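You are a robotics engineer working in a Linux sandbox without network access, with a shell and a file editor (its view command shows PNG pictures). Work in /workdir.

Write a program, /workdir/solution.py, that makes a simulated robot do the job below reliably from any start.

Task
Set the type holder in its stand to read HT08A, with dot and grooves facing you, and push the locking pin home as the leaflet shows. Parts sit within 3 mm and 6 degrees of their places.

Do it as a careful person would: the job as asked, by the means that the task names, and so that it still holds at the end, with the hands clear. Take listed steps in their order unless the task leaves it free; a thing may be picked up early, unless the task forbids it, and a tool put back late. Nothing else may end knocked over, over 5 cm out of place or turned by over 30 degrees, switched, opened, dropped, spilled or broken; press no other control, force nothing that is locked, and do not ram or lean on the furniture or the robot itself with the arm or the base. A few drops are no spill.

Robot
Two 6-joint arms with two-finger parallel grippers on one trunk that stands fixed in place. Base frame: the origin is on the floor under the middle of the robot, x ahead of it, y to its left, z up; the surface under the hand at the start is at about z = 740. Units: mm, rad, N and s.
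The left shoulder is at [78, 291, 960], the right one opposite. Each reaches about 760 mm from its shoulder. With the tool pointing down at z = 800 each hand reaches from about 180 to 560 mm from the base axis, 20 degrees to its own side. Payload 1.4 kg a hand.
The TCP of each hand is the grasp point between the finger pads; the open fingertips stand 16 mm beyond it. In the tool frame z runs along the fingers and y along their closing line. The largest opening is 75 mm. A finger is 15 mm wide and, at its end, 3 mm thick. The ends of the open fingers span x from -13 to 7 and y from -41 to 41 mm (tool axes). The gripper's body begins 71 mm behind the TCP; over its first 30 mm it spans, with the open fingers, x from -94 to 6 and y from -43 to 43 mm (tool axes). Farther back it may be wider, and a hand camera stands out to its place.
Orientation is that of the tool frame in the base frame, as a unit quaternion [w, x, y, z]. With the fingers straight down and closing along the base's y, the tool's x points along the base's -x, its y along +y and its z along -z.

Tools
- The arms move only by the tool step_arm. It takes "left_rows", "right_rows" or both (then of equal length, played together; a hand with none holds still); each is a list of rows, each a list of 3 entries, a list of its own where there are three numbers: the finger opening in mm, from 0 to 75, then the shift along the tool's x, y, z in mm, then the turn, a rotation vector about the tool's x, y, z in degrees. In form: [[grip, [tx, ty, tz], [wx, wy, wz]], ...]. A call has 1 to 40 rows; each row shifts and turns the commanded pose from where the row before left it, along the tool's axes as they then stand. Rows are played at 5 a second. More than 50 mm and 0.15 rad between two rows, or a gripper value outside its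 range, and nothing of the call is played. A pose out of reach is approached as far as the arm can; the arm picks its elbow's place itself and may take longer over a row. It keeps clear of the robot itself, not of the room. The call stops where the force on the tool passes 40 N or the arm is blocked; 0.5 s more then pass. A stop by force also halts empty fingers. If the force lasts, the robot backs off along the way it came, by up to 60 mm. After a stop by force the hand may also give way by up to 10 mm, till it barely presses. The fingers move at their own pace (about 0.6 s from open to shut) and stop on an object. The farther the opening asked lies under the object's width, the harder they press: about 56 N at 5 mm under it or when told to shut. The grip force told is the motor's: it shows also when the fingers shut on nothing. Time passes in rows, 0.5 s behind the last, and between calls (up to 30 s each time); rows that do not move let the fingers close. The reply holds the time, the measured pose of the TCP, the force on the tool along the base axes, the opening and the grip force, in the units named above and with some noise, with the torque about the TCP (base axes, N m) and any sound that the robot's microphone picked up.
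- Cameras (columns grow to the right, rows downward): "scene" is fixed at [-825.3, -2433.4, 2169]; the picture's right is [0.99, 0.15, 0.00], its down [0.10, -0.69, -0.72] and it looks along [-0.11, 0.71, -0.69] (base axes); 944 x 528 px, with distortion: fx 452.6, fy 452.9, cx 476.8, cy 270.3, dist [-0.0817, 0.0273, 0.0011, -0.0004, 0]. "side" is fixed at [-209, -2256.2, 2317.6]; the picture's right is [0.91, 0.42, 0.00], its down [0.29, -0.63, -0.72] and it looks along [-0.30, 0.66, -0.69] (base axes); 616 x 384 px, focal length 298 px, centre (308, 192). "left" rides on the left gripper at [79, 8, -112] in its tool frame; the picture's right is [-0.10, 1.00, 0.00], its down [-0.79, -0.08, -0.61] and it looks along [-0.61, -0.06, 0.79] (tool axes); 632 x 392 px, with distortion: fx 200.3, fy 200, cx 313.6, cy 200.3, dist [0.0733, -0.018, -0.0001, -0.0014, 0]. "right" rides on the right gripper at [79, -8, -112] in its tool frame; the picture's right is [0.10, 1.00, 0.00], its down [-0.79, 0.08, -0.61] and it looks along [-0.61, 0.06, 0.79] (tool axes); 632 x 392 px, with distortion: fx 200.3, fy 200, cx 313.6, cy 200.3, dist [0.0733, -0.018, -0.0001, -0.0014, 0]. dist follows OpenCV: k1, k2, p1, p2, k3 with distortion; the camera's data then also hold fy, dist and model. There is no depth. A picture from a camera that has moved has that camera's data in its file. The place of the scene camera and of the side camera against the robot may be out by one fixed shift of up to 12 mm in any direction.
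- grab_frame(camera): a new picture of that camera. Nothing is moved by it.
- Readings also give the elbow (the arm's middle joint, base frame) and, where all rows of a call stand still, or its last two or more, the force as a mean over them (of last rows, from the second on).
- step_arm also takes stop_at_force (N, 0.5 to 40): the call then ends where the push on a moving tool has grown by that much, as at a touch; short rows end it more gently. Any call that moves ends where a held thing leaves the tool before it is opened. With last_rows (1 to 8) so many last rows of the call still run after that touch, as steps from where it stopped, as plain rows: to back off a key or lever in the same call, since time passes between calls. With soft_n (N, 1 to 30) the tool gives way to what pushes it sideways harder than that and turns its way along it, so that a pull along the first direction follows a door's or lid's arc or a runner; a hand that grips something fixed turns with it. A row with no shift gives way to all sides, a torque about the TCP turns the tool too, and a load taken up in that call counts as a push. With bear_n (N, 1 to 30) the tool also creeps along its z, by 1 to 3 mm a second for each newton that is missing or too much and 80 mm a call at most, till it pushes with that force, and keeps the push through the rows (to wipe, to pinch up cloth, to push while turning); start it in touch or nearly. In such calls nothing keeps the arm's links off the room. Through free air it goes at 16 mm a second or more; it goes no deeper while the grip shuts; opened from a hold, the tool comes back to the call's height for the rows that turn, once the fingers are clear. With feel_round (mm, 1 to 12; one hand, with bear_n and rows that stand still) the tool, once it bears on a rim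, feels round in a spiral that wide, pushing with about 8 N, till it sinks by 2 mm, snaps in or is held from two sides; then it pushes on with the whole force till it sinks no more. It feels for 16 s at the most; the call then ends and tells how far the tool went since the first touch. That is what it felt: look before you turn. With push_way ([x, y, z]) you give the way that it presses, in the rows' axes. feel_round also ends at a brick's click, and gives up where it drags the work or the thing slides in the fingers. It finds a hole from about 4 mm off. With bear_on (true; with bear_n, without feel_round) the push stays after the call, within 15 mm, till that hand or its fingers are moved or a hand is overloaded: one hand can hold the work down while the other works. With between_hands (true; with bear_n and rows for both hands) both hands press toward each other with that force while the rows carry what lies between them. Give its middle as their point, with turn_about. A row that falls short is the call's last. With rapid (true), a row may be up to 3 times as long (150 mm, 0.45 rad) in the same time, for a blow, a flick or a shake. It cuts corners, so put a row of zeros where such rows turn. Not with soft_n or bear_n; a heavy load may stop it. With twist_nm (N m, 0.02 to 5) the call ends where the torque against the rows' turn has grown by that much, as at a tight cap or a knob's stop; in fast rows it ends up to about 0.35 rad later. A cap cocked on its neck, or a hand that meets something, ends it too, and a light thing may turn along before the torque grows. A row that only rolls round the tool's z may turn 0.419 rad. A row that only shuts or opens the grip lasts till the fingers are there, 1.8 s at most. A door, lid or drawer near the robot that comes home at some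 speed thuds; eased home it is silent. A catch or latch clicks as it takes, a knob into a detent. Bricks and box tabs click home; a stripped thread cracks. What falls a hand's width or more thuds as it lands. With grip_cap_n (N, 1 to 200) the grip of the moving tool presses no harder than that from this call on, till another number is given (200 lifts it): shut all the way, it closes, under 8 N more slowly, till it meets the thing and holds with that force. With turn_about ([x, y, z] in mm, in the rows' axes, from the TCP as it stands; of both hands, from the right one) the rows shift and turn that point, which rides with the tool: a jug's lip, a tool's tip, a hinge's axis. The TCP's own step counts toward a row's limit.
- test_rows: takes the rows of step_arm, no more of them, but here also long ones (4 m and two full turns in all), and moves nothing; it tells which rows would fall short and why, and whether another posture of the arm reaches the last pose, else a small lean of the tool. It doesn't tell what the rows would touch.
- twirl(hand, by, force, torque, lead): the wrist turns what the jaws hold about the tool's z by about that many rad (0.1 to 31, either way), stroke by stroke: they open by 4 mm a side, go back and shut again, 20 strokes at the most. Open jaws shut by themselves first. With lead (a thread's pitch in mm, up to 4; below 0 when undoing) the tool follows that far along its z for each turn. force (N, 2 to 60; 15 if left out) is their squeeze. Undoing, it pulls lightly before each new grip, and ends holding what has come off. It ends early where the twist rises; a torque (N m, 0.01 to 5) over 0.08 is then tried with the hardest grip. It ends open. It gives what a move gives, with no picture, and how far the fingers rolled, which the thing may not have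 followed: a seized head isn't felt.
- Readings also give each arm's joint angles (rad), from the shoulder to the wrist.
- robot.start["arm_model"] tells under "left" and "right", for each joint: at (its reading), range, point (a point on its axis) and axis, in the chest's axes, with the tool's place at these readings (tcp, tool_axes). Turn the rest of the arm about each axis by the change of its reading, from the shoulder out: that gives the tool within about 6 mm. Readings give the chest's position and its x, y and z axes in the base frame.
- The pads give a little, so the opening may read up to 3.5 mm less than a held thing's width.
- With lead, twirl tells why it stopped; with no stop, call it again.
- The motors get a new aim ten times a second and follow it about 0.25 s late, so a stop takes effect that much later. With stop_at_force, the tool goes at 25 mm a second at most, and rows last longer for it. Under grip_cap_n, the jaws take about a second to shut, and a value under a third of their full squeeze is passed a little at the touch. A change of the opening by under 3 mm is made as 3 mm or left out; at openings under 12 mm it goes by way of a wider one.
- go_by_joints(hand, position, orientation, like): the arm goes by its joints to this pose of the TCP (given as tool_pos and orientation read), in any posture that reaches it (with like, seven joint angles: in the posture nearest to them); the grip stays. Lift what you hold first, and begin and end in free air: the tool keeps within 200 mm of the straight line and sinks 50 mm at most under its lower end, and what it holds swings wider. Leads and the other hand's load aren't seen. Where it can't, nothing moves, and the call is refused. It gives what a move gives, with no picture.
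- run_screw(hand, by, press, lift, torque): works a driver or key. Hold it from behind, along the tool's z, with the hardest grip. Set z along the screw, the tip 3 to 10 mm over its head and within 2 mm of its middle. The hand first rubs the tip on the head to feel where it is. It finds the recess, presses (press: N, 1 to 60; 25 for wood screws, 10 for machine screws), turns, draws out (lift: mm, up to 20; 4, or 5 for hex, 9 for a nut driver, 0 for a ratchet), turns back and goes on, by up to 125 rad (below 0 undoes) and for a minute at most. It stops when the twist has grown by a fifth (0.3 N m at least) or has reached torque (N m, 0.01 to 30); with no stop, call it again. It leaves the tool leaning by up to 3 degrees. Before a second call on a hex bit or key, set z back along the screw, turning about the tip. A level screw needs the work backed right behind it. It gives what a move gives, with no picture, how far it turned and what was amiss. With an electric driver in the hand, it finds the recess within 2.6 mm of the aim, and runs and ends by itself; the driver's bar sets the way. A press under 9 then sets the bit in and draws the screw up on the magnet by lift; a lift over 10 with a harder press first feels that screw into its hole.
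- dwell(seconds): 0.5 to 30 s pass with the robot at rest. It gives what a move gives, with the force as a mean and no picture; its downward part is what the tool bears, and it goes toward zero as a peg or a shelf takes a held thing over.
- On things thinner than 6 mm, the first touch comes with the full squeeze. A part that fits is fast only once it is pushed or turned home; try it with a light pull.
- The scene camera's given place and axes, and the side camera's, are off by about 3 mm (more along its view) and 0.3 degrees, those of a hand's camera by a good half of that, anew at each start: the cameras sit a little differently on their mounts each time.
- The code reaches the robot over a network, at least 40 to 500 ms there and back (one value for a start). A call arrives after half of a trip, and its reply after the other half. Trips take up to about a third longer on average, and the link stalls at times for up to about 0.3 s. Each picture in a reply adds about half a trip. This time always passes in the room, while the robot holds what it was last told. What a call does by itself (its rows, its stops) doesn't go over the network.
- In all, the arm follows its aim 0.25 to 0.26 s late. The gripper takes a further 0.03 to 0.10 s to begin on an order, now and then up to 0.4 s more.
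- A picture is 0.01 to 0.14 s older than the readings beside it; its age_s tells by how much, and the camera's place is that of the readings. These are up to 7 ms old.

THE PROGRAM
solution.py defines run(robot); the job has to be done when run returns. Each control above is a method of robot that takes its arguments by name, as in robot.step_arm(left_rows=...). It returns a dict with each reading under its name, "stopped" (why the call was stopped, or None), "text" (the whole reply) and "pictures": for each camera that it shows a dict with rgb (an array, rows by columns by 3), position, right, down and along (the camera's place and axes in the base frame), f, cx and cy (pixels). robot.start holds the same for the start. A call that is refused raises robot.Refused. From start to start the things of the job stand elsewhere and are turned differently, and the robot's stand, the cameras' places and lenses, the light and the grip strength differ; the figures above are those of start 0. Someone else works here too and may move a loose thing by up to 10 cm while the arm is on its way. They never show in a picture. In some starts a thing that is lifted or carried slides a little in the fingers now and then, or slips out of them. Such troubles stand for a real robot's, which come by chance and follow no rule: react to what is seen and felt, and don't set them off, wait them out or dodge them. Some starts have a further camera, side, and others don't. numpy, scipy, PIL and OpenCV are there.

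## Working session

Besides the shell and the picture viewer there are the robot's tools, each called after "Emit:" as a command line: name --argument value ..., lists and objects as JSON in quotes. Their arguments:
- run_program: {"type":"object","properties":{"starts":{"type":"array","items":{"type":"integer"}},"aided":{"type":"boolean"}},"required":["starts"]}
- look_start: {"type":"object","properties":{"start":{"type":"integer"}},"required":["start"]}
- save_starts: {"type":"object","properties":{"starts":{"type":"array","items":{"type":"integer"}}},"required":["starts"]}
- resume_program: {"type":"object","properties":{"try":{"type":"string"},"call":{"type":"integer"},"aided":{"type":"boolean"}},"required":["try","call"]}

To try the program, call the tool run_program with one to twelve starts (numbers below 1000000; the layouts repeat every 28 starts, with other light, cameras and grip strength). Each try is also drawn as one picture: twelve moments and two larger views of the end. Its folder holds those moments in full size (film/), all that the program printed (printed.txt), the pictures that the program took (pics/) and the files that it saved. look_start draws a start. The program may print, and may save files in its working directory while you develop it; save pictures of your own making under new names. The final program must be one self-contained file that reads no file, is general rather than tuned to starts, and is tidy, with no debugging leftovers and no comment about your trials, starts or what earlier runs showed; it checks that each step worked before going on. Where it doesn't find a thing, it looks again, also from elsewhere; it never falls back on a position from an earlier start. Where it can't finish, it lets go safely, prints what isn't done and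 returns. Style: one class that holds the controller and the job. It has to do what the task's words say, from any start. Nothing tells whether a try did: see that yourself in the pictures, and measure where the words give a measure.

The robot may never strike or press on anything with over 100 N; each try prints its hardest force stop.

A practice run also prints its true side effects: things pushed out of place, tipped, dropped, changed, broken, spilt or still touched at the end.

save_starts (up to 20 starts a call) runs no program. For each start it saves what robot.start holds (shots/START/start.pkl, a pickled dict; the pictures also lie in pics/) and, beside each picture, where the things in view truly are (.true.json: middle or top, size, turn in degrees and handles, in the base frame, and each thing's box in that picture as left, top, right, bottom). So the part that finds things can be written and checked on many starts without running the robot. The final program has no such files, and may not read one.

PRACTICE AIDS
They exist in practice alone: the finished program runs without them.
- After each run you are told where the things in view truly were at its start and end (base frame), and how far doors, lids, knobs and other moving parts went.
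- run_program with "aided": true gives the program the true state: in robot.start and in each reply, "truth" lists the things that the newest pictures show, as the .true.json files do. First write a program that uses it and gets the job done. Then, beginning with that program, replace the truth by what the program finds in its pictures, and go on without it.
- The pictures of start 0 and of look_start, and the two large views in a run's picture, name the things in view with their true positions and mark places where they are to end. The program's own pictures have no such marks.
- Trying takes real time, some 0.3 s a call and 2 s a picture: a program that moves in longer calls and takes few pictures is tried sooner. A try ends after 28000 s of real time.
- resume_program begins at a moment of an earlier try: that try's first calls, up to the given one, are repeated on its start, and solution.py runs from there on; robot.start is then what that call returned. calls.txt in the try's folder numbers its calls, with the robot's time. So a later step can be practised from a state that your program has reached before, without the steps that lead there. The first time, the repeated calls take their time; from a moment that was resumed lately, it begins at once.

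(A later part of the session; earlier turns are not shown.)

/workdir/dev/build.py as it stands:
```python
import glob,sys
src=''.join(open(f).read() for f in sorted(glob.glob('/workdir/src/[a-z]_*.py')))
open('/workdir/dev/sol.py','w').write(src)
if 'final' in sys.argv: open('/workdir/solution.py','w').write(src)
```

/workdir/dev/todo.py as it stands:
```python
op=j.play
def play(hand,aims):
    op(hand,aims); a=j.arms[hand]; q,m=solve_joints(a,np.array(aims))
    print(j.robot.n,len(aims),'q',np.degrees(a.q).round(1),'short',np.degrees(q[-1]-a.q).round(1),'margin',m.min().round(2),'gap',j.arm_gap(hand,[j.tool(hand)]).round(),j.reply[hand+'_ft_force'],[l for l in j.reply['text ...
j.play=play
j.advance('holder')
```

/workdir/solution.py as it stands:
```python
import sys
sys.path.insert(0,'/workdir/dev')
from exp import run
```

```bash
cd /workdir && cat src/m_ctrl.py
```

```text
# ---------------------------------------------------------------- the robot and its job

ORDER = ("holder", *WORD, "pin")
PROBES = [(0, 0), (-3.5, 0), (3.5, 0), (-2, 3), (2, -3), (2, 3), (-2, -3), (-7, 0), (7, 0)]  # mm down and aside
SWINGS = np.array([rz(way) @ rx(-4) @ rz(-way) for way in (0, *range(0, 361, 30), 0)] + [np.eye(4)])
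STIFFNESS = np.array([300, 380, 340, 23, 27, 20.0])  # N m / rad
FRICTION = np.radians([0.06, 0.28, 0.14, 0.38, 0.40, 0.42])
BACKLASH = np.radians(0.1)
NUDGES = np.radians(0.7) * hadamard(8)[:, 1:7]  # small moves that leave each joint's play on a known side
CRUISE = 825.0  # the lowest point of a hand and its load in travel
PARKED = {"left": (leaning(290, 335, 950), leaning(350, 335, 1080, 0, 30)),  # aside, and well out of the way
          "right": (leaning(310, -370, 950), leaning(350, -370, 1080, 0, 30))}
OUTLOOKS = leaning(0, 0, 0, *lattice(range(-180, 180, 20), range(-45, 31, 15), (-25, 0, 25)).T)
SPOKES = rz(np.arange(0, 360, 15))[:, :3, 0]
SIGHTS = unit([(0, 0, 1), (0, -0.4, 1), (0.7, -0.2, 1), (-0.7, -0.2, 1)])  # in a camera's frame
SURVEY = {"left": [(260, 290, 900, -10, 0, -30), (360, 320, 900, -80, -5, -15), (520, 290, 890, -100, -15, 10),
                   (540, 180, 900, -120, -5, 30), (350, 100, 910, -130, -30, 20), (490, 40, 890, -130, 10, 5),
                   (230, 70, 930, 0, 15, 20), (510, 30, 900, 70, -25, -25), (470, 340, 890, 80, 20, 10),
                   (280, 220, 900, 110, -25, 15), (270, 260, 950, 80, 5, -35)],
          "right": [(350, -200, 900, -90, -30, 15), (230, -10, 950, -20, 20, 25), (440, -220, 890, -80, 25, -5),
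                    (420, 60, 900, -40, -25, 10), (280, -90, 900, 100, -25, -5), (520, 30, 900, 120, -20, -25),
                    (430, -210, 890, 100, 35, 5), (540, -130, 920, 130, 0, -30), (240, -210, 960, 90, 30, -5)]}


class Trouble(Exception):
    """A step that did not work."""


def other_hand(hand):
    return HANDS[hand == "left"]


class TypeSetter:
    """Drives both arms and does the job."""

    def __init__(self, robot):
        self.robot = robot
        self.reply = robot.start
        self.things, self.fixed, self.parts, self.last_seen = [], [], {}, {}
        self.misses, self.failures, self.shifted = [], [], []
        self.stand = self.area = self.room = self.table = None
        self.surveys = 0
        self.arms = {hand: arm_geometry(robot.start["arm_model"][hand]) for hand in HANDS}
        for hand, arm in self.arms.items():
            picture = robot.start["pictures"][hand]
            tool = robot.start["arm_model"][hand]
            arm.aim = axes_frame(tool["tool_axes"], np.array(tool["tcp"]) + SHOULDER_Z * EZ)
            arm.mount = inv(arm.aim) @ camera_pose(picture)
            arm.lens = lens_of(picture)
            arm.q = arm.goal = solve_joints(arm, arm.aim)[0]
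            arm.errors, arm.lag, arm.slack, arm.trim = USUAL_ERRORS, np.zeros(6), np.zeros(6), np.zeros(6)
            arm.grip, arm.hue, arm.held, arm.masks, arm.stops = 75.0, None, None, {}, 0

    # ------------------------------------------------------------ readings

    def note(self, reply):
        self.reply = reply
        for hand, arm in self.arms.items():
            q = solve_joints(arm, read_pose(reply, hand))[0]
            arm.q, arm.lag = q, np.clip(arm.lag + (q - arm.q) / BACKLASH, -1, 1)
            if arm.held:
                arm.held.pose = self.tool(hand) @ arm.held.grip
        return reply

    def frames(self, hand):
        """Where the links and the tool truly are."""
        arm = self.arms[hand]
        return base_error(arm) @ link_frames(arm, arm.q + joint_error(arm, gravity_load(link_frames(arm, arm.q)), arm.lag))

    def tool(self, hand):
        return self.frames(hand)[6]

    def motor_angles(self, hand, pose):
        """The joint readings at which the tool truly has this pose."""
        arm = self.arms[hand]
        q = solve_joints(arm, inv(base_error(arm)) @ pose)[0]
        return q - joint_error(arm, gravity_load(link_frames(arm, q)), arm.lag)

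    def opening(self, hand):
        return self.reply[hand + "_width"]

    def holding(self, thing):
        return next((hand for hand in HANDS if self.arms[hand].held is thing), None)

    def clear_pixels(self, hand, view):
        """Where the robot itself is not in a camera's picture."""
        arm, other, width = self.arms[hand], other_hand(hand), round(self.opening(hand))
        if width not in arm.masks:
            arm.masks[width] = own_hand_mask(arm.lens, true_mount(arm), width)
        return 1 - (arm.masks[width] | other_arm_mask(view, self.frames(other), self.opening(other)))

    def look(self, hand):
        arm = self.arms[hand]
        picture = self.robot.grab_frame(camera=hand)["pictures"][hand]
        q = solve_joints(arm, camera_pose(picture) @ inv(arm.mount))[0]
        view = Record(hand=hand, rgb=picture["rgb"], lens=arm.lens, q=q, lag=arm.lag, scatter=np.zeros(6),
                      load=gravity_load(link_frames(arm, q)))
        place_view(arm, view)
        view.clear = self.clear_pixels(hand, view)
        add_colours(view)
        add_edges(view)
        if arm.hue is not None:
            mark_table(view, arm.hue)
        view.reckoned = view.pose
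        if self.table:
            align(view, self.table)
        return view

    # ------------------------------------------------------------ room to move

    def others(self, *apart):
        """The known things but these and those in the hands."""
        return [thing for thing in self.things if not self.holding(thing) and thing not in apart]

    def distance(self, P, apart=()):
        """How far points are from the table, the trunk and all that stands on the table."""
        d = P[..., 2] - TALLEST if self.room is None else room_distance(self.room, P)
        near = P[..., 0] < 230
        d[near] = np.minimum(d[near], box_distance(P[near], TRUNK))
        low = P[..., 2] < TALLEST + 50
        P, gap = P[low], d[low]
        for thing in self.others(*apart):
            near = np.sum((P - thing.pose[:3, 3]) ** 2, axis=1) < (thing.shape.radius + 30) ** 2
            gap[near] = np.minimum(gap[near], box_distance(apply(inv(thing.pose), P[near]), thing.shape.boxes))
        d[low] = gap
        return d

    def body(self, hand, poses, opening, load):
        """Points of the hand, its load and the forearm at each tool pose, and the room to allow round each."""
        points, room = hand_points(round(self.opening(hand) if opening is None else opening))
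        if load is not None:
            points, room = np.vstack([points, load]), np.r_[room, np.zeros(len(load))]
        beads, radii = arm_beads(link_frames(self.arms[hand], solve_joints(self.arms[hand], poses)[0]))
        return np.concatenate([apply(poses, points), beads[:, 5:]], axis=1), np.r_[room, radii[5:]]

    def clearance(self, hand, poses, opening=None, load=None, apart=()):
        """The room that an arm has at each tool pose; load holds points that ride in the tool."""
        bodies = (self.body(hand, some, opening, load) for some in np.array_split(poses, len(poses) // 200 + 1))
        guard = np.min(box_distance(apply(poses, GUARD_BALLS[:, :3]), GUARD_BOX) - GUARD_BALLS[:, 3], axis=1)
        return np.minimum(np.concatenate([np.min(self.distance(P, apart) - room, axis=1) for P, room in bodies]), guard)

    def arm_gap(self, hand, poses, parked=False):
        """The room between the arms with one of them at each tool pose, and the other as it is or parked."""
        other = other_hand(hand)
        P, room = self.body(hand, np.asarray(poses), None, self.load(hand))
        some = (np.arange(len(room)) % 5 == 0) | (room > 10)
        P, frames = P[:, some], self.frames(other)
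        if parked:
            frames = link_frames(self.arms[other], solve_joints(self.arms[other], PARKED[other][0])[0])
        centres, sizes = arm_beads(frames)
        gap = np.minimum(box_distance(apply(inv(frames[6]), P), HAND_OUTLINE),
                         np.min(norm(P[:, :, None] - centres) - sizes, axis=2) - 20)
        held = self.arms[other].held
        if held:
            gap = np.minimum(gap, box_distance(apply(inv(frames[6] @ held.grip), P), held.shape.boxes))
        return np.min(gap - room[some], axis=1) - 10

    def freedom(self, hand, poses):
        return np.minimum(self.clearance(hand, poses, load=self.load(hand)), self.arm_gap(hand, poses))

    def load(self, hand):
        held = self.arms[hand].held
        return None if held is None else apply(held.grip, held.shape.skin)

    def joint_line(self, hand, A, B, stride=32.0):
        """Tool poses from A to B with all joints moving evenly."""
        arm = self.arms[hand]
        a, b = solve_joints(arm, np.array([A, B]))[0]
        poses = tool_pose(arm, np.linspace(a, b, 21))
        pace = max(norm(np.diff(poses[:, :3, 3], axis=0)).max() / stride,
                   angle_between(poses[1:], poses[:-1]).max() / (stride * 0.19))
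        return list(tool_pose(arm, np.linspace(a, b, int(20 * pace) + 2)[1:]))

    def route(self, hand, goal):
        """Stops on a free way to the goal, or None."""
        start = self.tool(hand)
        ends = np.array([start, goal])
        least = np.minimum(self.freedom(hand, ends) - 1.5, 15)
        tried = {}

        def free(A, B):
            key = A.tobytes() + B.tobytes()
            if key not in tried:
                poses = np.array(self.joint_line(hand, A, B, 14.0))
                gone = norm(poses[:, None, :3, 3] - ends[:, :3, 3])
                need = np.minimum((least + 0.15 * gone).min(axis=1), 15)
                tried[key] = np.all(self.freedom(hand, poses) >= need)
            return tried[key]

        def above(M):
            inward = unit((self.arms[hand].links[0] - M[:3, 3]) * [1, 1, 0])
            poses = [moved(M, up * EZ + back * inward) for up in (35, 70, 110, 160) for back in (0, 45, -45)]
            return [M] + [pose for pose in poses if solve_joints(self.arms[hand], pose)[1] > 0.05]

        side = 1 if hand == "left" else -1
        hubs = [[]] + [[leaning(x, side * y, 960, -20 * side, 15)] for x, y in ((380, 220), (330, 330), (400, 80))]
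        ways = [[start, A, *hub, B, goal] for hub in hubs for A in above(start) for B in above(goal)]
        ways.sort(key=lambda way: norm(np.diff(np.array(way)[:, :3, 3], axis=0)).sum() + 200 * len(way))
        for way in ways:
            if free(*way[:2]) and free(*way[-2:]) and all(free(A, B) for A, B in zip(way[1:-2], way[2:-1])):
                return way
        return None

    # ------------------------------------------------------------ motion

    def rows(self, hand, aims):
        """The rows that take the arm's aim through these poses, and where they leave it."""
        arm, rows = self.arms[hand], []
        end = arm.aim
        for aim in aims:
            count = int(max(norm(aim[:3, 3] - end[:3, 3]) / 45, angle_between(aim, end) / 8)) + 1
            for pose in between(end, aim, count):
                step = inv(end) @ pose
                move, turn = step[:3, 3].round(1), np.degrees(rotation_vector(step)).round(1)
                rows.append([float(arm.grip), move.tolist(), turn.tolist()])
                end = end @ frame(rotation(np.radians(turn)), move)
        return rows, end

    def play(self, hand, aims):
        arm = self.arms[hand]
        rows, arm.aim = self.rows(hand, aims)
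        for first in range(0, len(rows), 40):
            reply = self.note(self.robot.step_arm(**{hand + "_rows": rows[first:first + 40]}))
            if reply["stopped"] or "out of reach" in reply["text"]:
                arm.aim = read_pose(reply, hand)
                arm.slack, arm.trim = np.zeros(6), np.zeros(6)
                arm.stops += bool(reply["stopped"])
                raise Trouble(f"the {hand} arm stopped short: {reply['stopped'] or 'out of reach'}")

    def follow(self, hand, poses, force=np.zeros(3), at=np.zeros(3), hold=2):
        """Moves through poses, with leads for friction, the load and a force (one, or one per pose) at a tool point."""
        arm, aims = self.arms[hand], []
        weight = arm.held.shape.weight if arm.held else 0.0
        for pose, push in zip(poses, np.broadcast_to(force, (len(poses), 3))):
            goal, margin = solve_joints(arm, pose)
            if margin < -0.3:
                raise Trouble(f"a place is out of the {hand} arm's reach")
            arm.slack, arm.goal = np.clip(arm.slack + 2 * (goal - arm.goal), -FRICTION, FRICTION), goal
            q = self.motor_angles(hand, pose)
            frames = link_frames(arm, q)
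            torque = (push @ jacobian(frames, apply(frames[6], at))[:3]
                      + weight * jacobian(frames, apply(frames[6], 15 * EZ))[2]) / 1000
            aims.append(tool_pose(arm, q + arm.slack + arm.trim + torque / STIFFNESS))
        self.play(hand, aims + aims[-1:] * hold)

    def straight(self, hand, pose, stride=12.0, **options):
        start = self.tool(hand)
        count = int(max(norm(pose[:3, 3] - start[:3, 3]), angle_between(start, pose) / 0.3) / stride) + 1
        self.follow(hand, between(start, pose, count), **options)

    def settle(self, hand, pose, within=0.9):
        arm = self.arms[hand]
        for _ in range(5):
            tool = self.tool(hand)
            if norm(tool[:3, 3] - pose[:3, 3]) < within and angle_between(tool, pose) < 0.6 * within:
                break
            short = self.motor_angles(hand, pose) - arm.q
            arm.slack = np.clip(arm.slack + 1.5 * short, -FRICTION, FRICTION)
            arm.trim = arm.trim + 0.5 * short
            self.follow(hand, [pose], hold=1)

    def travel(self, hand, goal):
        """Goes by a free way, if there is one."""
        way = self.route(hand, goal) if self.arm_gap(hand, [goal])[0] > 0 else None
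        if not way:
            return False
        poses = [pose for A, B in zip(way, way[1:]) if A is way[0] or not np.allclose(A, B)
                 for pose in self.joint_line(hand, A, B)]
        if self.arm_gap(hand, poses).min() < 50:
            aims = [tool_pose(self.arms[hand], self.motor_angles(hand, pose)) for pose in poses]
            if "would meet" in self.robot.test_rows(**{hand + "_rows": self.rows(hand, aims)[0][:40]})["text"]:
                return False
        self.follow(hand, poses, hold=3)
        return True

    def give_way(self, hand, poses):
        """Takes the other arm away if it is near these poses."""
        if self.arm_gap(hand, poses).min() < 30:
            self.park(other_hand(hand), self.arm_gap(hand, poses, True).min() < 20)

    def move(self, hand, goal, further=()):
        self.give_way(hand, [goal, *further])
        for far in (False, True, None):
            if self.travel(hand, goal):
                return
            if far is not None:
                self.park(other_hand(hand), far)
        raise Trouble(f"no free way for the {hand} arm")

    def park(self, hand, far=False):
        place = PARKED[hand][int(far)]
        if norm(self.tool(hand)[:3, 3] - place[:3, 3]) > 30 and not self.travel(hand, place):
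            raise Trouble(f"no free way back for the {hand} arm")

    def raised(self, hand, tool, way=EZ):
        """The tool's pose drawn up to the height of travel, or as near to it as the arm reaches."""
        lowest = self.body(hand, tool[None], None, self.load(hand))[0][..., 2].min()
        poses = moved(tool, np.outer(np.linspace(0, max(CRUISE - lowest, 10) / way[2], 12), way))
        return poses[np.flatnonzero(np.r_[solve_joints(self.arms[hand], poses[1:])[1] < 0.03, True])[0]]

    def rise(self, hand):
        tool = self.tool(hand)
        high = self.raised(hand, tool, EZ if self.arms[hand].held else way_up(tool))
        self.follow(hand, [twisted(tool, twist_between(tool, high) * share) for share in np.linspace(0.2, 1, 9) ** 2])

    def set_grip(self, hand, opening):
        self.arms[hand].grip = opening
        self.play(hand, [self.arms[hand].aim])
```

```bash
cd /workdir && cat src/q_job.py
```

```text
    # ------------------------------------------------------------ handling

    def check_place(self, hand, thing, reach):
        """Makes sure from the hand's camera that a part still lies about where it was; gives its pose by the arm's reckoning."""
        view, before = self.look(hand), thing.pose
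        refit(thing, [view], spread((2, 2, 0.4), (0.4, 0.4, 3)), across_view(view, before[:3, 3], reach) * [1, 1, 0],
              self.others(thing), reaches=(3, 2, 1.5, 1.5), wobble=0.2)
        if thing.samples < 25:
            thing.pose = before
        elif thing.agreement < 0.33 or norm(thing.pose[:3, 3] - before[:3, 3]) > reach + 2:
            thing.pose = before
            self.lose(thing)
            raise Trouble(f"the {title(thing.name)} is not where it was")
        return view.reckoned @ inv(view.pose) @ thing.pose

    def grasp(self, thing, step):
        hand, arm = step.hand, self.arms[step.hand]
        tool = askew(thing.pose @ step.grasp, step.skew)
        way = way_up(tool)
        self.move(hand, self.raised(hand, tool, way), [tool])
        tool = askew(self.check_place(hand, thing, 9) @ step.grasp, step.skew)
        arm.grip = step.opening
        self.straight(hand, moved(tool, 28 * way), 14)
        tool = askew(self.check_place(hand, thing, 4) @ step.grasp, step.skew)
        self.straight(hand, moved(tool, 3 * way), 6)
        self.settle(hand, moved(tool, 3 * way))
        self.straight(hand, moved(tool, -thing.shape.sink * way), 2)
        self.set_grip(hand, 0)
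        arm.held, arm.stops, thing.grip, thing.lifted = thing, 0, inv(step.grasp), True
        self.check_hold(hand)

    def check_hold(self, hand):
        thing = self.arms[hand].held
        if not -3.5 < self.opening(hand) - thing.shape.width < 1.5:
            self.arms[hand].held = None
            self.lose(thing)
            raise Trouble(f"the {title(thing.name)} is not in the grip")

    def lose(self, thing):
        if self.parts.get(thing.name) is thing or thing.lifted:
            self.last_seen[thing.name if thing.sure else None] = thing.pose[:3, 3]
        self.forget(thing)

    def two_views(self, hand, points, axis, anchored):
        """This hand's picture, and so many from the other hand that the points show from two sides of an axis."""
        held, views, eyes = [arm.held for arm in self.arms.values() if arm.held], [], []
        for k in range(3):
            across = unit(np.cross(axis, eyes[-1] if eyes else EZ))
            view = self.look_at(other_hand(hand), points, lambda sights: np.abs(sights @ across)) if k else self.look(hand)
            if view is None:
                break
            view.trusted = not anchored or anchor(view, self.fixed, self.others(*self.fixed) + held)
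            views.append(view)
            if view.trusted and in_sight(view, np.array(points), ()).any():
                eyes.append(unit(view.pose[:3, 3] - np.mean(points, axis=0)))
            if len(eyes) == 2:
                break
        return views

    def measure_grip(self, hand, points, axis, anchored, again=False):
        """Finds how the part sits in the hand; gives its pose in the tool as the arm reckons it."""
        thing = self.arms[hand].held
        self.check_hold(hand)
        views, others, shape = self.two_views(hand, points, axis, anchored), self.others(), detailed(thing)
        tool, blind = views[0].pose @ inv(true_mount(self.arms[hand])), not views[0].trusted and len(views) > 2
        views, side_views = views[blind:], views[1:]

        def fitted(pose, move, turn, *rounds):
            seen = sighting(shape, pose)
            for reaches in rounds:
                refit(seen, views, spread(3 if blind else move, turn, tool), others=others, reaches=reaches,
                      wobble=0.3 if anchored else 0.8)
            return seen

        slid = thing.shape.slides @ thing.grip
        slid = tool @ slid[box_distance(apply(inv(slid), [PAD * EZ])[:, 0], shape.boxes) < 7]
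        poses = distinct(slid, edge_score(shape.sketch, slid, fit_for(shape, views), 1), 10, shape.boxes[0], 5)
        fits = [fitted(pose, (3, 0.7, 3), (0.7, 4, 0.7), (4, 3, 2, 2, 1.5), (2, 1.5, 1.5))
                for pose in [tool @ thing.grip, *poses]]
        if again:
            fits[0] = fitted(tool @ thing.grip, (1, 0.5, 1), (0.5, 1, 0.5), (2, 2, 1.5, 1.5))
        merits = np.array([fit.agreement for fit in fits]) * (shape is not PIN or bool(side_views))
        if shape is PIN:  # its pitch doesn't show to the hand's own camera
            merits += edge_score(shape.sketch, np.array([fit.pose for fit in fits]), fit_for(shape, side_views), 1)
        merits[0] += 0.16 if again else 0.05
        best = fits[merits.argmax()]
        thing.pose, thing.agreement = best.pose, best.agreement
        thing.grip = inv(tool) @ best.pose
        return inv(self.tool(hand)) @ best.pose

    def let_go(self, hand):
        arm = self.arms[hand]
        thing, arm.held = arm.held, None
        self.follow(hand, [self.tool(hand)])
        self.set_grip(hand, thing.shape.width + 9)
        self.rise(hand)
        self.set_grip(hand, 75)

    def set_down(self, hand, thing, rest):
        self.move(hand, self.raised(hand, rest @ inv(thing.grip)), [rest @ inv(thing.grip)])
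        self.check_hold(hand)
        self.straight(hand, shift(z=25) @ rest @ inv(thing.grip), 12)
        tool = rest @ inv(self.measure_grip(hand, [apply(thing.pose, thing.shape.centre) - 10 * EZ], EZ, False))
        if not self.access(hand, thing, rest, inv(thing.grip)[None])[0][0] < np.inf:
            return self.rise(hand)
        self.straight(hand, shift(z=3) @ tool, 6)
        self.settle(hand, shift(z=3) @ tool)
        for depth in range(2, 20, 4):
            self.straight(hand, shift(z=-depth) @ tool, 2)
            if self.tool(hand)[2, 3] > tool[2, 3] - depth + 2:
                break
        self.let_go(hand)
        thing.pose = rest

    def lay_down(self, hand):
        """Lays what a hand holds on an open place, however it sits in the grip."""
        thing, load = self.arms[hand].held, self.load(hand)
        places, prices = self.open_places(thing)
        tools = (places[:, None] @ OUTLOOKS).reshape(-1, 4, 4)
        tools = shift(z=TABLE + 2 - apply(tools, np.vstack([HAND_CORNERS[:, :3], load]))[..., 2].min(axis=1)) @ tools
        heights = apply(tools @ thing.grip, [thing.shape.centre])[:, 0, 2]
        ups = np.array([rest[2, :3] for rest, _ in thing.shape.rests])
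        upright = np.max((tools @ thing.grip)[:, 2, :3] @ ups.T, axis=1)
        costs = self.effort(hand, tools) + heights / 3 - 9 * upright + np.repeat(prices, len(OUTLOOKS))
        some = np.argsort(costs)[:300]
        tool = tools[some[np.argmin(costs[some] + crowding(self.clearance(hand, tools[some], load=load)))]]
        with self.risking(hand, tool):
            self.move(hand, self.raised(hand, tool), [tool])
            self.straight(hand, tool, 5)
            self.let_go(hand)
        self.lose(thing)

    def lead_in(self, hand, thing, seat, grip):
        """Leans the part into the hole's mouth, rubs it to the far wall, sets it upright and lowers it.

        Gives whether it went in."""
        def tool(height, aside=0.0, lean=0.0):
            return seat_pose(seat, height, aside, lean) @ inv(grip)

        def lead(*stops):
            """A stop holds the rows to it, height, aside, lean, press, sideways force and that force's turn."""
            rows = np.vstack([np.linspace(a[1:], b[1:], b[0] + 1)[1:] for a, b in zip(stops, stops[1:])])
            forces = rows[:, 4:5] * (rz(rows[:, 5])[:, :3, :3] @ unit(seat.low)) - np.outer(rows[:, 3], EZ)
            self.follow(hand, [tool(*row[:3]) for row in rows], forces @ seat.hole[:3, :3].T, apply(grip @ seat.foot, seat.low))
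            return apply(inv(seat.hole) @ self.tool(hand) @ grip @ seat.foot, seat.low) - seat.low

        arm, bias, lean, press, slide = self.arms[hand], -seat.bias, seat.lean, seat.press, seat.slide
        self.straight(hand, tool(3, bias, lean), 2)
        self.settle(hand, tool(3, bias, lean), 0.7)
        rim = lead((0, 3, bias, lean, 0, 0, 0), (4, -2, bias, lean, press, 0, 0), (1, -2, bias, lean, press, 0, 0))[2] - 1
        arm.goal = solve_joints(arm, tool(rim, bias, lean))[0]
        rubbing = [(3, rim, 0, lean, seat.keep, slide, turn) for turn in (0, 50, -50, 50, -50, 0)]
        upright, entered = (8, rim - 3, 0, 0, press, slide / 2, 0), (3, -11, 0, 0, press, slide / 4, 0)
        lead((0, rim, bias, lean, seat.keep, 0, 0), *rubbing)
        at = lead(rubbing[-1], upright)
        if at[2] > -2 or norm(at[:2]) > 7 or lead(upright, entered)[2] > -6.5:
            return False
        depths = np.linspace(seat.least, seat.depth, 9)
        room = self.clearance(hand, np.array([seat_pose(seat, -depth) for depth in depths]) @ inv(thing.grip))
        depth = depths[np.flatnonzero(np.r_[room[1:] < 1.5, True])[0]]
        push = seat.push if depth == seat.depth else press
        lead(entered, (int(depth / 4), -depth, 0, 0, press, 0, 0), (3, -depth, 0, 0, push, 0, 0))
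        return True

    def find_bore(self, hand, seat, grip):
        """Pokes round the bore's mouth with the pin's tip; gives whether it went in."""
        for down, aside in PROBES:
            outside, inside = (seat.hole @ shift(down, aside, height) @ inv(grip @ seat.foot) for height in (5, -19))
            self.straight(hand, outside, 6)
            self.settle(hand, outside)
            self.straight(hand, inside, 3, hold=3)
            if (inv(seat.hole) @ self.tool(hand) @ grip @ seat.foot)[2, 3] < -11:
                return True
            self.straight(hand, outside, 6)
        return False

    def drive(self, hand, seat, grip):
        """Pushes the pin along the bore and firmly home. Where it sticks, its tip is swung round."""
        def tip():
            return inv(seat.hole) @ self.tool(hand) @ grip @ seat.foot

        def push(depths, force, swings=np.eye(4)):
            poses = mouth @ swings @ shift(z=-np.array(depths)) @ inv(grip @ seat.foot)
            self.follow(hand, poses, -force * seat.hole[:3, 2], grip[:3, 3])

        depth, forces = -tip()[2, 3], [7, 5, 3]
        mouth = seat.hole @ shift(*apply(tip(), depth * EZ)[:2])
        while depth < seat.depth and forces:
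            depths = spaced(depth, min(depth + 16, seat.depth + 2), 4)[1:]
            push(depths, 0)
            depth = depths[-1]
            if -tip()[2, 3] < min(depth - 4, seat.depth - 8):
                push([2 - tip()[2, 3]], forces.pop(), SWINGS)
                depth = -tip()[2, 3]
        for force in np.linspace(0, seat.push, 4)[1:]:
            push([depth], force)

    def insert(self, hand, thing, seat):
        axis, mouth, grip = seat.hole[:3, 2], seat.hole[:3, 3], thing.grip

        def tool(height, aside=0.0, lean=seat.lean):
            return seat_pose(seat, height, aside, lean) @ inv(grip)

        self.move(hand, self.raised(hand, tool(seat.hover, 2)), [tool(0), tool(-seat.least, 0, 0)])
        for height, aside in ((seat.hover, 2), (6, -seat.bias / 2)):
            self.check_hold(hand)
            self.straight(hand, tool(height, aside), 8)
            grip = self.measure_grip(hand, [mouth + 2 * axis, apply(thing.pose @ seat.foot, -EZ)], axis, True,
                                     height < seat.hover)
            if not self.seating(hand, thing, seat, inv(thing.grip)[None])[0] < np.inf:
                return self.rise(hand)
        self.give_way(hand, [tool(0), tool(-seat.least - 30, 0, 0), shift(z=50) @ tool(-seat.least, 0, 0)])
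        entered = False
        try:
            entered = self.find_bore(hand, seat, grip) if thing.shape is PIN else self.lead_in(hand, thing, seat, grip)
        finally:
            if not entered:
                self.straight(hand, tool(seat.hover), 6)
        if not entered:
            self.misses.append((thing.name, seat.index))
            raise Trouble(f"the {title(thing.name)} didn't go in")
        self.finish(hand, thing, seat, grip)

    def finish(self, hand, thing, seat, grip):
        """Takes a part that has entered its seat home, lets go of it and checks it."""
        try:
            if thing.shape is PIN:
                self.drive(hand, seat, grip)
        finally:
            self.let_go(hand)
        self.check_seat(thing, seat, [self.look(hand)])

    def check_seat(self, thing, seat, views):
        """Measures from the front how far a part stands out of its seat. If it is home, it counts as fixed."""
        axis, home, others = seat.hole[:3, 2], seat_pose(seat, -seat.depth), self.others(thing)
        thing.pose = home
        for side in (0, -0.6, 0.6):
            front = self.look_from([seat.hole[:3, 3] + 8 * axis], unit(self.stand.pose[:3, :3] @ [side, -1, 0.7]))
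            views = views + [front] * bool(front)
            seen = [view for view in views if anchor(view, self.fixed, self.others(*self.fixed))]
            thing.pose = home
            refit(thing, seen, spread((0.7, 0.7, 4), 1.2, seat.hole), np.outer(np.arange(-1, seat.depth + 3, 0.7), axis),
                  others, reaches=(2, 2, 1.5, 1.5), wobble=0.3)
            proud = (thing.pose[:3, 3] - home[:3, 3]) @ axis
            if thing.agreement > 0.36 and proud < 1.5:
                break
        if thing.agreement < 0.36:
            self.lose(thing)
            raise Trouble(f"the {title(thing.name)} isn't seen in its place")
        if thing.shape is TYPE:
            read = sighting(TYPE, thing.pose)
            read_type(read, sum(read_view(view, thing.pose, others) for view in seen), others)
            if read.sure and (read.name != thing.name or angle_between(read.pose, home) > 45):
                self.forget(thing)
                self.things.append(read)
                self.enrol(read)
                raise Trouble(f"the slot for {thing.name} reads wrong")
        if proud > 1.8:
            raise Trouble(f"the {title(thing.name)} isn't home")
        self.fixed.append(thing)

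    # ------------------------------------------------------------ the job

    def seats(self, name):
        seats = holder_seats(self.stand.pose)
        if name != "holder":
            holder = self.parts["holder"].pose if self.done("holder") else seat_pose(seats[0], -seats[0].depth)
            seats = pin_seats(holder) if name == "pin" else type_seats(holder, WORD.index(name))
        for index, seat in enumerate(seats):
            seat.index, seat.cost = index, seat.cost + self.misses.count((name, index))
        return seats

    def best_plan(self, thing, seats, only):
        """The plan for a part; one with a skew grip if there is none, or if grips have failed here."""
        step, bearer = self.plan(thing, seats, only, 0), self.holding(thing)
        failures = sum(norm(tool[:3, 3] - thing.pose[:3, 3]) < thing.shape.reach + 15 for _, tool in self.failures)
        if bearer or only == "seat" or step and failures < 2:
            return step
        steps = [step] + [self.plan(thing, seats, only, skew) for skew in (20, -20, 40, -40)]
        return min(filter(None, steps), key=lambda step: step.cost, default=None)

    def carry(self, thing, seats, only=None):
        """One carry of a part: to its seat or to an open place, as the plan has it. Gives whether there was a way."""
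        step = self.best_plan(thing, seats, only)
        if step is None and (self.holding(thing) or only != "seat" and self.shifted.count(thing.name) < 4):
            self.shifted.append(thing.name)
            step = self.best_plan(thing, (), "rest")
        if step:
            self.perform(thing, step, only == "seat")
        return bool(step)

    def perform(self, thing, step, entered):
        if not self.holding(thing):
            with self.risking(step.hand, askew(thing.pose @ step.grasp, step.skew)):
                self.grasp(thing, step)
                if entered:
                    return self.finish(step.hand, thing, step.seat, thing.grip)
                self.rise(step.hand)
                self.check_hold(step.hand)
        if step.seat:
            with self.risking(step.hand, seat_pose(step.seat, -step.seat.least) @ step.grasp):
                self.insert(step.hand, thing, step.seat)
        elif step.rest is None:
            self.lay_down(step.hand)
        else:
            with self.risking(step.hand, step.rest @ step.grasp):
                self.set_down(step.hand, thing, step.rest)

    @contextmanager
    def risking(self, hand, tool):
        """If a step fails, later plans shun its tool pose."""
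        self.failures.append((hand, tool))
        yield
        self.failures.pop()

    def put_aside(self, thing):
        return self.carry(thing, self.seats(thing.name) if thing.sure and thing.name in ORDER else (), "rest")

    def make_room(self, part, boxes, pose, gap):
        """Puts aside the nearest other loose part of the job within a gap of some boxes; gives whether there was one."""
        things = [thing for thing in self.others(part, *self.fixed) if thing.name in ORDER]
        gaps = [box_distance(apply(inv(pose) @ thing.pose, thing.shape.skin), boxes).min() for thing in things]
        for i in np.argsort(gaps):
            if gaps[i] < gap and self.shifted.count(things[i].name) < 4:
                self.shifted.append(things[i].name)
                if self.put_aside(things[i]):
                    return True
        return False

    def done(self, name):
        return self.parts.get(name) in self.fixed

    def unread(self):
        return [thing for thing in self.things if thing.shape is TYPE and self.parts.get(thing.name) is not thing]

    def find(self, name):
        """One more effort to find a part: where it was last seen, among unread types, or all over the table."""
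        shape = {"holder": HOLDER, "pin": PIN}.get(name, TYPE)
        unread = self.unread() if shape is TYPE else []
        fresh = [thing for thing in unread if not thing.inspected]
        loose = [thing for thing in unread if thing.pose[2, 3] < TABLE + 19 or set(LETTERS) - set(WORD) <= set(self.parts)]
        if name in self.last_seen or None in self.last_seen:
            point = self.last_seen.pop(name if name in self.last_seen else None)
            near = norm(VOXELS[:, :2] - point[:2]).reshape(GRID)[..., 0] < 190
            self.search(shape, self.look_round(point), self.area & near)
        elif fresh:
            self.inspect(max(fresh, key=merit))
        elif loose:
            thing = max(loose, key=merit)
            thing.inspected = False
            self.carry(thing, self.seats(name), "rest")
        else:
            self.surveys += 1
            self.search(shape, self.survey(20 * (-1) ** self.surveys), self.area)

    def advance(self, name):
        """The next thing to be done for a part."""
        thing, seats = self.parts.get(name), self.seats(name)
        for arm in self.arms.values():
            if arm.held:
                return self.carry(thing, seats) if arm.held is thing else self.put_aside(arm.held)
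        if thing is None:
            return self.find(name)
        if not thing.sure and not self.inspect(thing):
            if self.parts.get(name) is not thing:
                return None
            only = "rest"
        else:
            boxes, gap = (HOLDER.hiding, 38) if name == "holder" else (thing.shape.boxes, 8)
            if self.make_room(thing, boxes, seat_pose(seats[0], -seats[0].depth), gap):
                return None
            head = apply(inv(seats[0].hole), thing.pose[:3, 3])
            only = "seat" if name == "pin" and norm(head[:2]) < 15 and -5 < head[2] < PIN_SHAFT else None
        if not self.carry(thing, seats, only) and not self.make_room(thing, thing.shape.boxes, thing.pose, 90):
            self.lose(thing)
            raise Trouble(f"no way to grip the {title(name)}")

    def recover(self):
        """Brings both hands up clear, open unless they still hold a part that isn't caught fast."""
        for hand, arm in self.arms.items():
            if arm.held and arm.stops > 1:
                thing, arm.held = arm.held, None
                self.lose(thing)
            try:
                if arm.held:
                    self.check_hold(hand)
                    self.rise(hand)
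            except Trouble as trouble:
                print(trouble)
            if not arm.held and arm.grip < 75:
                self.set_grip(hand, max(arm.grip, 24, self.opening(hand) + 9))
                self.rise(hand)
                self.set_grip(hand, 75)

    def attempt(self, action, *arguments):
        """Does an action; after a mishap it tells of it and gets the hands clear."""
        try:
            return action(*arguments)
        except (Trouble, self.robot.Refused, ValueError, IndexError) as mishap:
            print(mishap)
            if action != self.recover:
                self.attempt(self.recover)

    def work(self):
        self.attempt(self.take_stock)
        for name in ORDER if self.room else ():
            for _ in range(30):
                if not self.done(name):
                    self.attempt(self.advance, name)
            if not self.done(name):
                break
        for hand, arm in self.arms.items():
            for _ in range(2):
                if arm.held:
                    self.attempt(self.put_aside, arm.held)
            self.attempt(self.park, hand)
        missing = [title(name) for name in ORDER if not self.done(name)]
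        print("Not in place: " + ", ".join(missing) if missing else f"The holder reads {WORD} and is locked.")


def run(robot):
    TypeSetter(robot).work()
```

```bash
cd /workdir && cat src/n_find.py; cat dev/dbg.py; cat L S
```

```text
    # ------------------------------------------------------------ looking

    def look_at(self, hand, points, liking, reach=(175, 215, 270, 330, 400)):
        """A picture of the points from the free place whose line of sight is liked best, or None."""
        arm, points, here = self.arms[hand], np.array(points), self.tool(hand)
        targets = apply(arm.mount, (np.array(reach)[:, None, None] * SIGHTS).reshape(-1, 3))
        poses = (shift(*points.mean(axis=0)) @ OUTLOOKS[:, None] @ shift(*-targets.T)).reshape(-1, 4, 4)
        poses = np.concatenate([[here], poses[solve_joints(arm, poses)[1] > 0.12]])
        sights = (poses @ arm.mount)[:, :3, 3] - points.mean(axis=0)
        merits = (liking(unit(sights)) - np.maximum(norm(sights), reach[0]) / 700 - angle_between(poses, here) / 1500
                  - norm(poses[:, :3, 3] - here[:3, 3]) / 4000 + 0.1 * (np.arange(len(poses)) == 0))
        order, tried = np.argsort(-merits), 0
        things = [thing for thing in self.others() if box_distance(apply(inv(thing.pose), points), thing.shape.boxes).min() > 0]
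        for some in np.array_split(order, len(order) // 60 + 1):
            for i in some[(self.clearance(hand, poses[some]) > 18) & (self.arm_gap(hand, poses[some]) > 33)]:
                view = Record(lens=arm.lens, pose=poses[i] @ true_mount(arm))
                view.clear = erode(self.clear_pixels(hand, view), 9)
                ray = points.mean(axis=0) + np.outer(np.arange(25, 150, 5), unit(sights[i]))
                if in_sight(view, points, things).all() and (self.room is None or room_distance(self.room, ray).min() > 0):
                    if i == 0 or self.travel(hand, poses[i]):
                        return self.look(hand)
                    tried += 1
                    if tried > 3:
                        return None
        return None

    def look_from(self, points, direction, reach=(175, 215, 270)):
        """A picture of the points from about this direction, by the free hand that is better placed."""
        middle, free = np.mean(points, axis=0), [hand for hand in HANDS if not self.arms[hand].held]

        def nearest_sight(hand):
            arm = self.arms[hand]
            poses = shift(*middle) @ OUTLOOKS @ shift(*-apply(arm.mount, reach[0] * EZ))
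            sights = unit((poses @ arm.mount)[:, :3, 3] - middle) @ direction
            return np.max(sights * (solve_joints(arm, poses)[1] > 0.12)) - norm(self.tool(hand)[:3, 3] - middle) / 4000

        for hand in sorted(free, key=nearest_sight, reverse=True):
            other = other_hand(hand)
            if other in free and norm(self.tool(other)[:2, 3] - middle[:2]) < 250:
                self.travel(other, PARKED[other][0])
            view = self.look_at(hand, points, lambda sights: 2 * sights @ direction, reach)
            if view:
                return view
        return None

    def look_round(self, point, count=6):
        """Pictures of a place and its surroundings from all sides."""
        point = np.r_[point[:2], TABLE + 45]
        views = [self.look_from([point], unit([np.cos(angle), np.sin(angle), 1.1 + 0.7 * (k % 2)]), (230, 270))
                 for k, angle in enumerate(np.linspace(0, 2 * np.pi, count, endpoint=False))]
        return [view for view in views if view]

    def survey(self, turn=0):
        """Pictures of the whole table from both hands."""
        views = []
        for hand in HANDS[::-1]:
            self.park(other_hand(hand))
            for k, place in enumerate(SURVEY[hand]):
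                pose = leaning(*place) @ rz(turn)
                q, margin = solve_joints(self.arms[hand], pose)
                if margin > 0.03 and self.travel(hand, pose):
                    self.follow(hand, [tool_pose(self.arms[hand], q + NUDGES[k % 8])], hold=1)
                    views.append(self.look(hand))
        return views

    def calibrate(self, views):
        for hand, arm in self.arms.items():
            own = [view for view in views if view.hand == hand]
            arm.hue = table_hue(own)
            for view in own:
                mark_table(view, arm.hue)
        for reach, cell, sigma, step in ((16, 3, 5, 16), (8, 1.5, 1.5, 28), (4, 1.2, 0.7, 24)):
            adjust_errors(self.arms, views, match_table(views, reach, cell, step), sigma)
        for arm in self.arms.values():
            arm.masks = {}
        self.table = table_map(views)

    # ------------------------------------------------------------ finding things

    def take_stock(self):
        """Calibrates the arms, finds the stand and the parts, and maps what else is on the table."""
        views = self.survey()
        self.calibrate(views)
        for turn in (20, -20, None):
            solid, extent = hull(vote(views))
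            self.stand = find_fixture(STAND, views, solid, extent, 25)
            if self.stand and self.stand.agreement > 0.4:
                break
            if turn is None:
                raise Trouble("the stand isn't found")
            views = views[::2] + self.survey(turn)
        self.things, self.fixed = [self.stand], [self.stand]
        self.area = extent & (VOXELS[:, 1].reshape(GRID)[..., 0] > self.stand.pose[1, 3] - 330)
        for shape, name in ((TYPE_BLOCK, None), (HOLDER, "holder"), (HOLDER_BLOCK, None), (PIN, "pin"), (TYPE, "type")):
            if name:
                self.search(shape, views, self.area)
            else:
                block = find_fixture(shape, views, solid, self.area, 45, self.things)
                self.things += [block] if block and block.agreement > 0.4 else []
        self.room = map_room(views, self.things, self.stand)

    def search(self, shape, views, area):
        """Looks in pictures for parts of a shape and takes note of those that show well."""
        known = self.others()
        votes = vote(views, [thing for thing in known if thing.shape is TYPE])
        if shape is TYPE:
            found, least = find_types(views, votes, area[..., None], known), 0.6
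        elif shape is HOLDER:
            found, least = find_holder(views, hull(votes)[0], area, known), 0.44
        else:
            found, least = find_pin(views, votes, area, known), 0.36
        for thing in found:
            resting = shape is not PIN and come_to_rest(thing, views, known)
            likely = thing.agreement > (0.47 if resting and shape is TYPE and thing.pose[2, 3] < TABLE + 65 else least)
            if thing.evidence > READABLE or likely and (shape is not TYPE or abs(sunk(thing, known)) < 4):
                self.things.append(thing)
                self.enrol(thing)
        if self.room:
            clear_room(self.room, [thing for thing in found if thing in self.things and thing.sure])

    def enrol(self, thing):
        """Files a part under its name, in place of any earlier sighting."""
        self.parts = {name: part for name, part in self.parts.items() if part is not thing}
        if thing.shape is not TYPE or thing.evidence > READABLE:
            earlier = self.parts.get(thing.name, thing)
            if earlier is not thing and earlier not in self.fixed:
                self.forget(earlier)
            self.parts.setdefault(thing.name, thing)

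    def forget(self, thing):
        self.things = [other for other in self.things if other is not thing]
        self.parts = {name: part for name, part in self.parts.items() if part is not thing}

    def inspect(self, thing):
        """Looks at a part from more sides until it is sure what it is and which way it faces."""
        def sides():
            for normal in np.array([EZ, -EZ, -EY, EY, EX, -EX] if thing.shape is TYPE else [-EY, EY]) @ thing.pose[:3, :3].T:
                yield normal, 0
            for swing in (-25, 25) if thing.evidence > 5 else ():
                for normal in np.array([EZ, -EY]) @ thing.pose[:3, :3].T:
                    yield normal, swing

        views, agreements, others, thing.inspected = [], [], self.others(thing), True
        for normal, swing in sides():
            if thing.sure or normal[2] < -0.6:
                continue
            rim = np.max(thing.shape.boxes[0] @ thing.pose[:3, :3].T @ normal)
            view = self.look_from([thing.pose[:3, 3] + (rim + 1) * normal], apply(rz(swing), unit(normal + 0.6 * EZ)),
                                  (150, 180, 220))
            if view is None:
                continue
            shown = as_shown(thing, view, others)
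            views, agreements = views + [view], agreements + [shown.agreement] * int(shown.samples > 35)
            if len(agreements) > 2 and np.mean(sorted(agreements)[-2:]) < 0.42:
                self.lose(thing)
                return False
            if thing.shape is TYPE:
                read_type(thing, read_view(view, shown.pose, others), others)
                self.enrol(thing)
            else:
                turn_to_dot(thing, views, others)
        return thing.sure
import sys,pickle,time,os
sys.path.insert(0,'/workdir/dev')
from sol import *
np.set_printoptions(precision=2,suppress=True,linewidth=190)
DOWN=ry(180)
class Logged:
    def __init__(s,r): s.r=r; s.start=r.start; s.log=[('start',{},r.start)]; s.Refused=r.Refused
    def __getattr__(s,n):
        def f(**kw):
            o=getattr(s.r,n)(**kw); s.log.append((n,kw,o)); return o
        return f
    def save(s): pickle.dump(s.log,open('log.pkl','wb'))
class Fake:
    class Refused(Exception): pass
    def __init__(s,L): s.start=L[0][2]
    def grab_frame(s,camera): return s.next
def load(run):
    import glob
    d=glob.glob(f'/workdir/runs/{int(run):03d}_*')[0] if str(run).isdigit() else run
    L=pickle.load(open(d+'/log.pkl','rb'))
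    if L[0][2].get('clock',0)>0: L[0]=('start',{},pickle.load(open('/workdir/shots/%d/start.pkl'%int(d.split('start')[-1]),'rb')))
    r=Fake(L); j=TypeSetter(r); j.dir=d; j.L=L
    return j
def views(j,upto=None):
    j.views=[]
    for i,(n,kw,o) in enumerate(j.L[1:],1):
        if 'clock' in o: j.note(o)
        if n=='grab_frame':
            j.robot.next=o; v=TypeSetter.look(j,kw['camera']); v.call=i; v.truth=o.get('truth'); j.views.append(v)
            if upto and len(j.views)>=upto: break
    return j.views
def showcal(j):
    for h,a in j.arms.items():
        p=a.errors; print(h,'off',np.degrees(p[:6]),'mount',p[6:9],np.degrees(p[9:12]),'sag',np.degrees(p[12:18]),'back',np.degrees(p[18:24]),'base',p[24:27],np.degrees(p[27:29]))
def grid(ims,cols=3,out='/workdir/pics/m.png'):
    ims=[np.dstack([i]*3) if i.ndim==2 else i for i in ims]
    rows=[ims[i:i+cols] for i in range(0,len(ims),cols)]
    rows=[np.hstack([np.pad(i,((0,max(j.shape[0] for j in r)-i.shape[0]),(0,3),(0,0))) for i in r]) for r in rows if r]
    W=max(r.shape[1] for r in rows); cv2.imwrite(out,np.vstack([np.pad(r,((0,3),(0,W-r.shape[1]),(0,0))) for r in rows])[...,::-1].astype(np.uint8))
def euler(M): return Rotation.from_matrix(M[:3,:3]).as_euler('xyz',True)
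def draw(v,things,size=460,pad=14,gain=1.,dots=True,centre=None,others=()):
    U=[project(v,outline(detailed(t),t.pose,v,[o for o in [*things,*others] if o is not t])[0]) for t in things]
    A=project(v,np.vstack([apply(t.pose,t.shape.skin) for t in (things if centre is None else [centre])])); A=A[A[:,0]>-900]
    if not len(A): return np.zeros((size,size,3),np.uint8)
    c=(A.min(0)+A.max(0))/2;h=(A.max(0)-A.min(0)).max()/2+pad; s=size/2/h
    W=np.array([[s,0,s*(h-c[0])],[0,s,s*(h-c[1])]]);im=cv2.warpAffine(v.rgb,W,(size,size),flags=cv2.INTER_CUBIC)
    im=np.clip(255*(im/255.*gain)**(0.8 if gain>1 else 1),0,255).astype(np.uint8)
    if dots:
      for u,col in zip(U,[(0,255,0),(255,255,0),(255,0,255),(0,255,255)]*9):
        for p in u@W[:,:2].T+W[:,2]: cv2.circle(im,tuple(int(x) for x in p*16),12,col,-1,cv2.LINE_AA,4)
    return im
thing=sighting
def seterr(j,f='/workdir/dev/err11.pkl'):
    for h,(e,hue) in pickle.load(open(f,'rb')).items(): j.arms[h].errors=e; j.arms[h].hue=hue
    return j
def ps(M): return f'{M[:3,3]} {euler(M)}'
import glob
SETS={int(d.split('start')[-1]):d for d in sorted(glob.glob('/workdir/runs/01[789]_*')) if os.path.exists(d+'/log.pkl') and os.path.getsize(d+'/log.pkl')>1e7}
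NAMES={'figure eight type':'8','figure zero type':'0','type holder':'holder','locking pin':'pin',**{f'letter {c} type':c.upper() for c in 'ahtvmx'}}
def dataset(s,fresh=False):
    j=load(SETS[s]); V=views(j); f=f'/workdir/dev/ck/cal{s}.pkl'
    if fresh or not os.path.exists(f):
        t=time.time(); j.calibrate(V)
        pickle.dump(({h:(a.errors,a.hue) for h,a in j.arms.items()},[v.scatter for v in V]),open(f,'wb'))
    E,S=pickle.load(open(f,'rb'))
    for h,(e,hue) in E.items(): j.arms[h].errors=e; j.arms[h].hue=hue
    for v,sc in zip(V,S): v.scatter=sc; place_view(j.arms[v.hand],v); mark_table(v,j.arms[v.hand].hue)
    j.T={NAMES.get(t['name'],t['name']):t for v in V for t in v.truth}
    return j,V
PAL=np.array([(0,0,60),(200,200,200),(200,120,40),(0,0,0),(255,255,0),(255,0,0),(0,140,255),(0,200,0)],np.uint8)
def topimg(a,lo,hi,k=2.2):
    im=cv2.applyColorMap(np.clip((a[::-1,::-1]-lo)/(hi-lo)*255,0,255).astype(np.uint8),cv2.COLORMAP_TURBO)[...,::-1]
    return cv2.resize(im,None,fx=k,fy=k,interpolation=cv2.INTER_NEAREST)
def tilt(M): return np.degrees(np.arccos(np.clip(M[2,2],-1,1)))
def nearest(j,p):
    n=min(j.T,key=lambda n:norm(np.array(j.T[n]['centre'])-p)); return n,np.round(p-j.T[n]['centre'],1)
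def basics(s,fresh=False):
    j,V=dataset(s); f=f'/workdir/dev/ck/bas{s}.pkl'; W=vote(V); solid,ext=hull(W)
    if fresh or not os.path.exists(f):
        st=find_fixture(STAND,V,solid,ext,25); H=find_holder(V,solid,ext,[st]); P=find_pin(V,W,ext,[st,H]); pickle.dump([t.pose for t in (st,H,P)],open(f,'wb'))
    B=[thing(sh,p) for sh,p in zip((STAND,HOLDER,PIN),pickle.load(open(f,'rb')))]
    return j,V,W,solid,ext,B

def stocked(s,fresh=False):
    f=f'/workdir/dev/ck/stock{s}.pkl'
    if fresh or not os.path.exists(f):
        j,V=dataset(s); j.survey=lambda: V; j.calibrate=lambda v: None; t=time.time(); j.take_stock(); print('stock',round(time.time()-t,1))
        del j.survey,j.calibrate,j.views,j.L; j.robot=None; j.reply={k:v for k,v in j.reply.items() if k!='pictures'}; dump(j,f)
    return undump(f)
SHAPES=dict(TYPE=TYPE,HOLDER=HOLDER,STAND=STAND,PIN=PIN,TYPE_BLOCK=TYPE_BLOCK,HOLDER_BLOCK=HOLDER_BLOCK)
def dump(o,f):
    class P(pickle.Pickler):
        def persistent_id(s,x): return next((k for k,v in SHAPES.items() if v is x),None)
    with open(f,'wb') as h: P(h).dump(o)
def undump(f):
    class U(pickle.Unpickler):
        def persistent_load(s,k): return SHAPES[k]
    return U(open(f,'rb')).load()
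def gdesc(G): return f"{G[:3,3]+PAD*G[:3,2]} x{G[:3,0].round(1)} z{G[:3,2].round(1)}"
def ckpt(s,t=None):
    F=glob.glob(f'/workdir/dev/ck/run/{s}_*.pkl'); f=max(F,key=os.path.getmtime) if t is None else max([f for f in F if abs(float(f.split('_')[-1][:-4])-t)<1],key=os.path.getmtime)
    import exp; j=undump(f); j.__class__=TypeSetter; j.__dict__.setdefault('shifted',[])
    for a in j.arms.values(): a.errors=np.r_[a.errors,np.zeros(30-len(a.errors))]
    return j
def why(j,T):
    for h in HANDS:
        G=T.shape.grasps; e=j.effort(h,T.pose@G); k=np.isfinite(e); out=[h,'effort',k.sum()]
        if k.any():
            t=T.pose@G[k]; P,r=j.body(h,t,round(T.shape.width+8),None); d=j.distance(P,[T])-r; b=d.min(1).argmax()
            out+=['best room',d[b].min().round(1),'at',P[b,d[b].argmin()],'room only',(room_distance(j.room,P)-r).min(1).max().round(1),'access',np.isfinite(j.access(h,T,T.pose,G)[0]).sum()]
        print(*out)
#!/bin/bash
# L start [regex] [run]
cd /workdir; d=$(ls -d runs/${3:-}*_start$1 | tail -1); echo $d; cut -c1-175 $d/log.txt | grep -v '^ *[~^]*$' | grep -E "${2:-.}"
#!/bin/bash
# summary of a run: S start [lines]
./L $1 'stock|!!|rest|NONE|False|find|inspect|end|Error' | cut -c1-${3:-125} | sed -E 's/\] x\[.*\] z\[[^]]*\]/]/' | awk '{k=$0; sub(/^\[[^]]*\]/,"",k); if(c[k]++<1) print}' | head -${2:-22}
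```

```bash
cd /workdir && echo 'j.work()' > dev/todo.py && sed -i 's/for _ in range(30):/for _ in range(60):/' src/q_job.py && python3 dev/build.py final && wc solution.py
```

```text
  2405  14686 119431 solution.py
```

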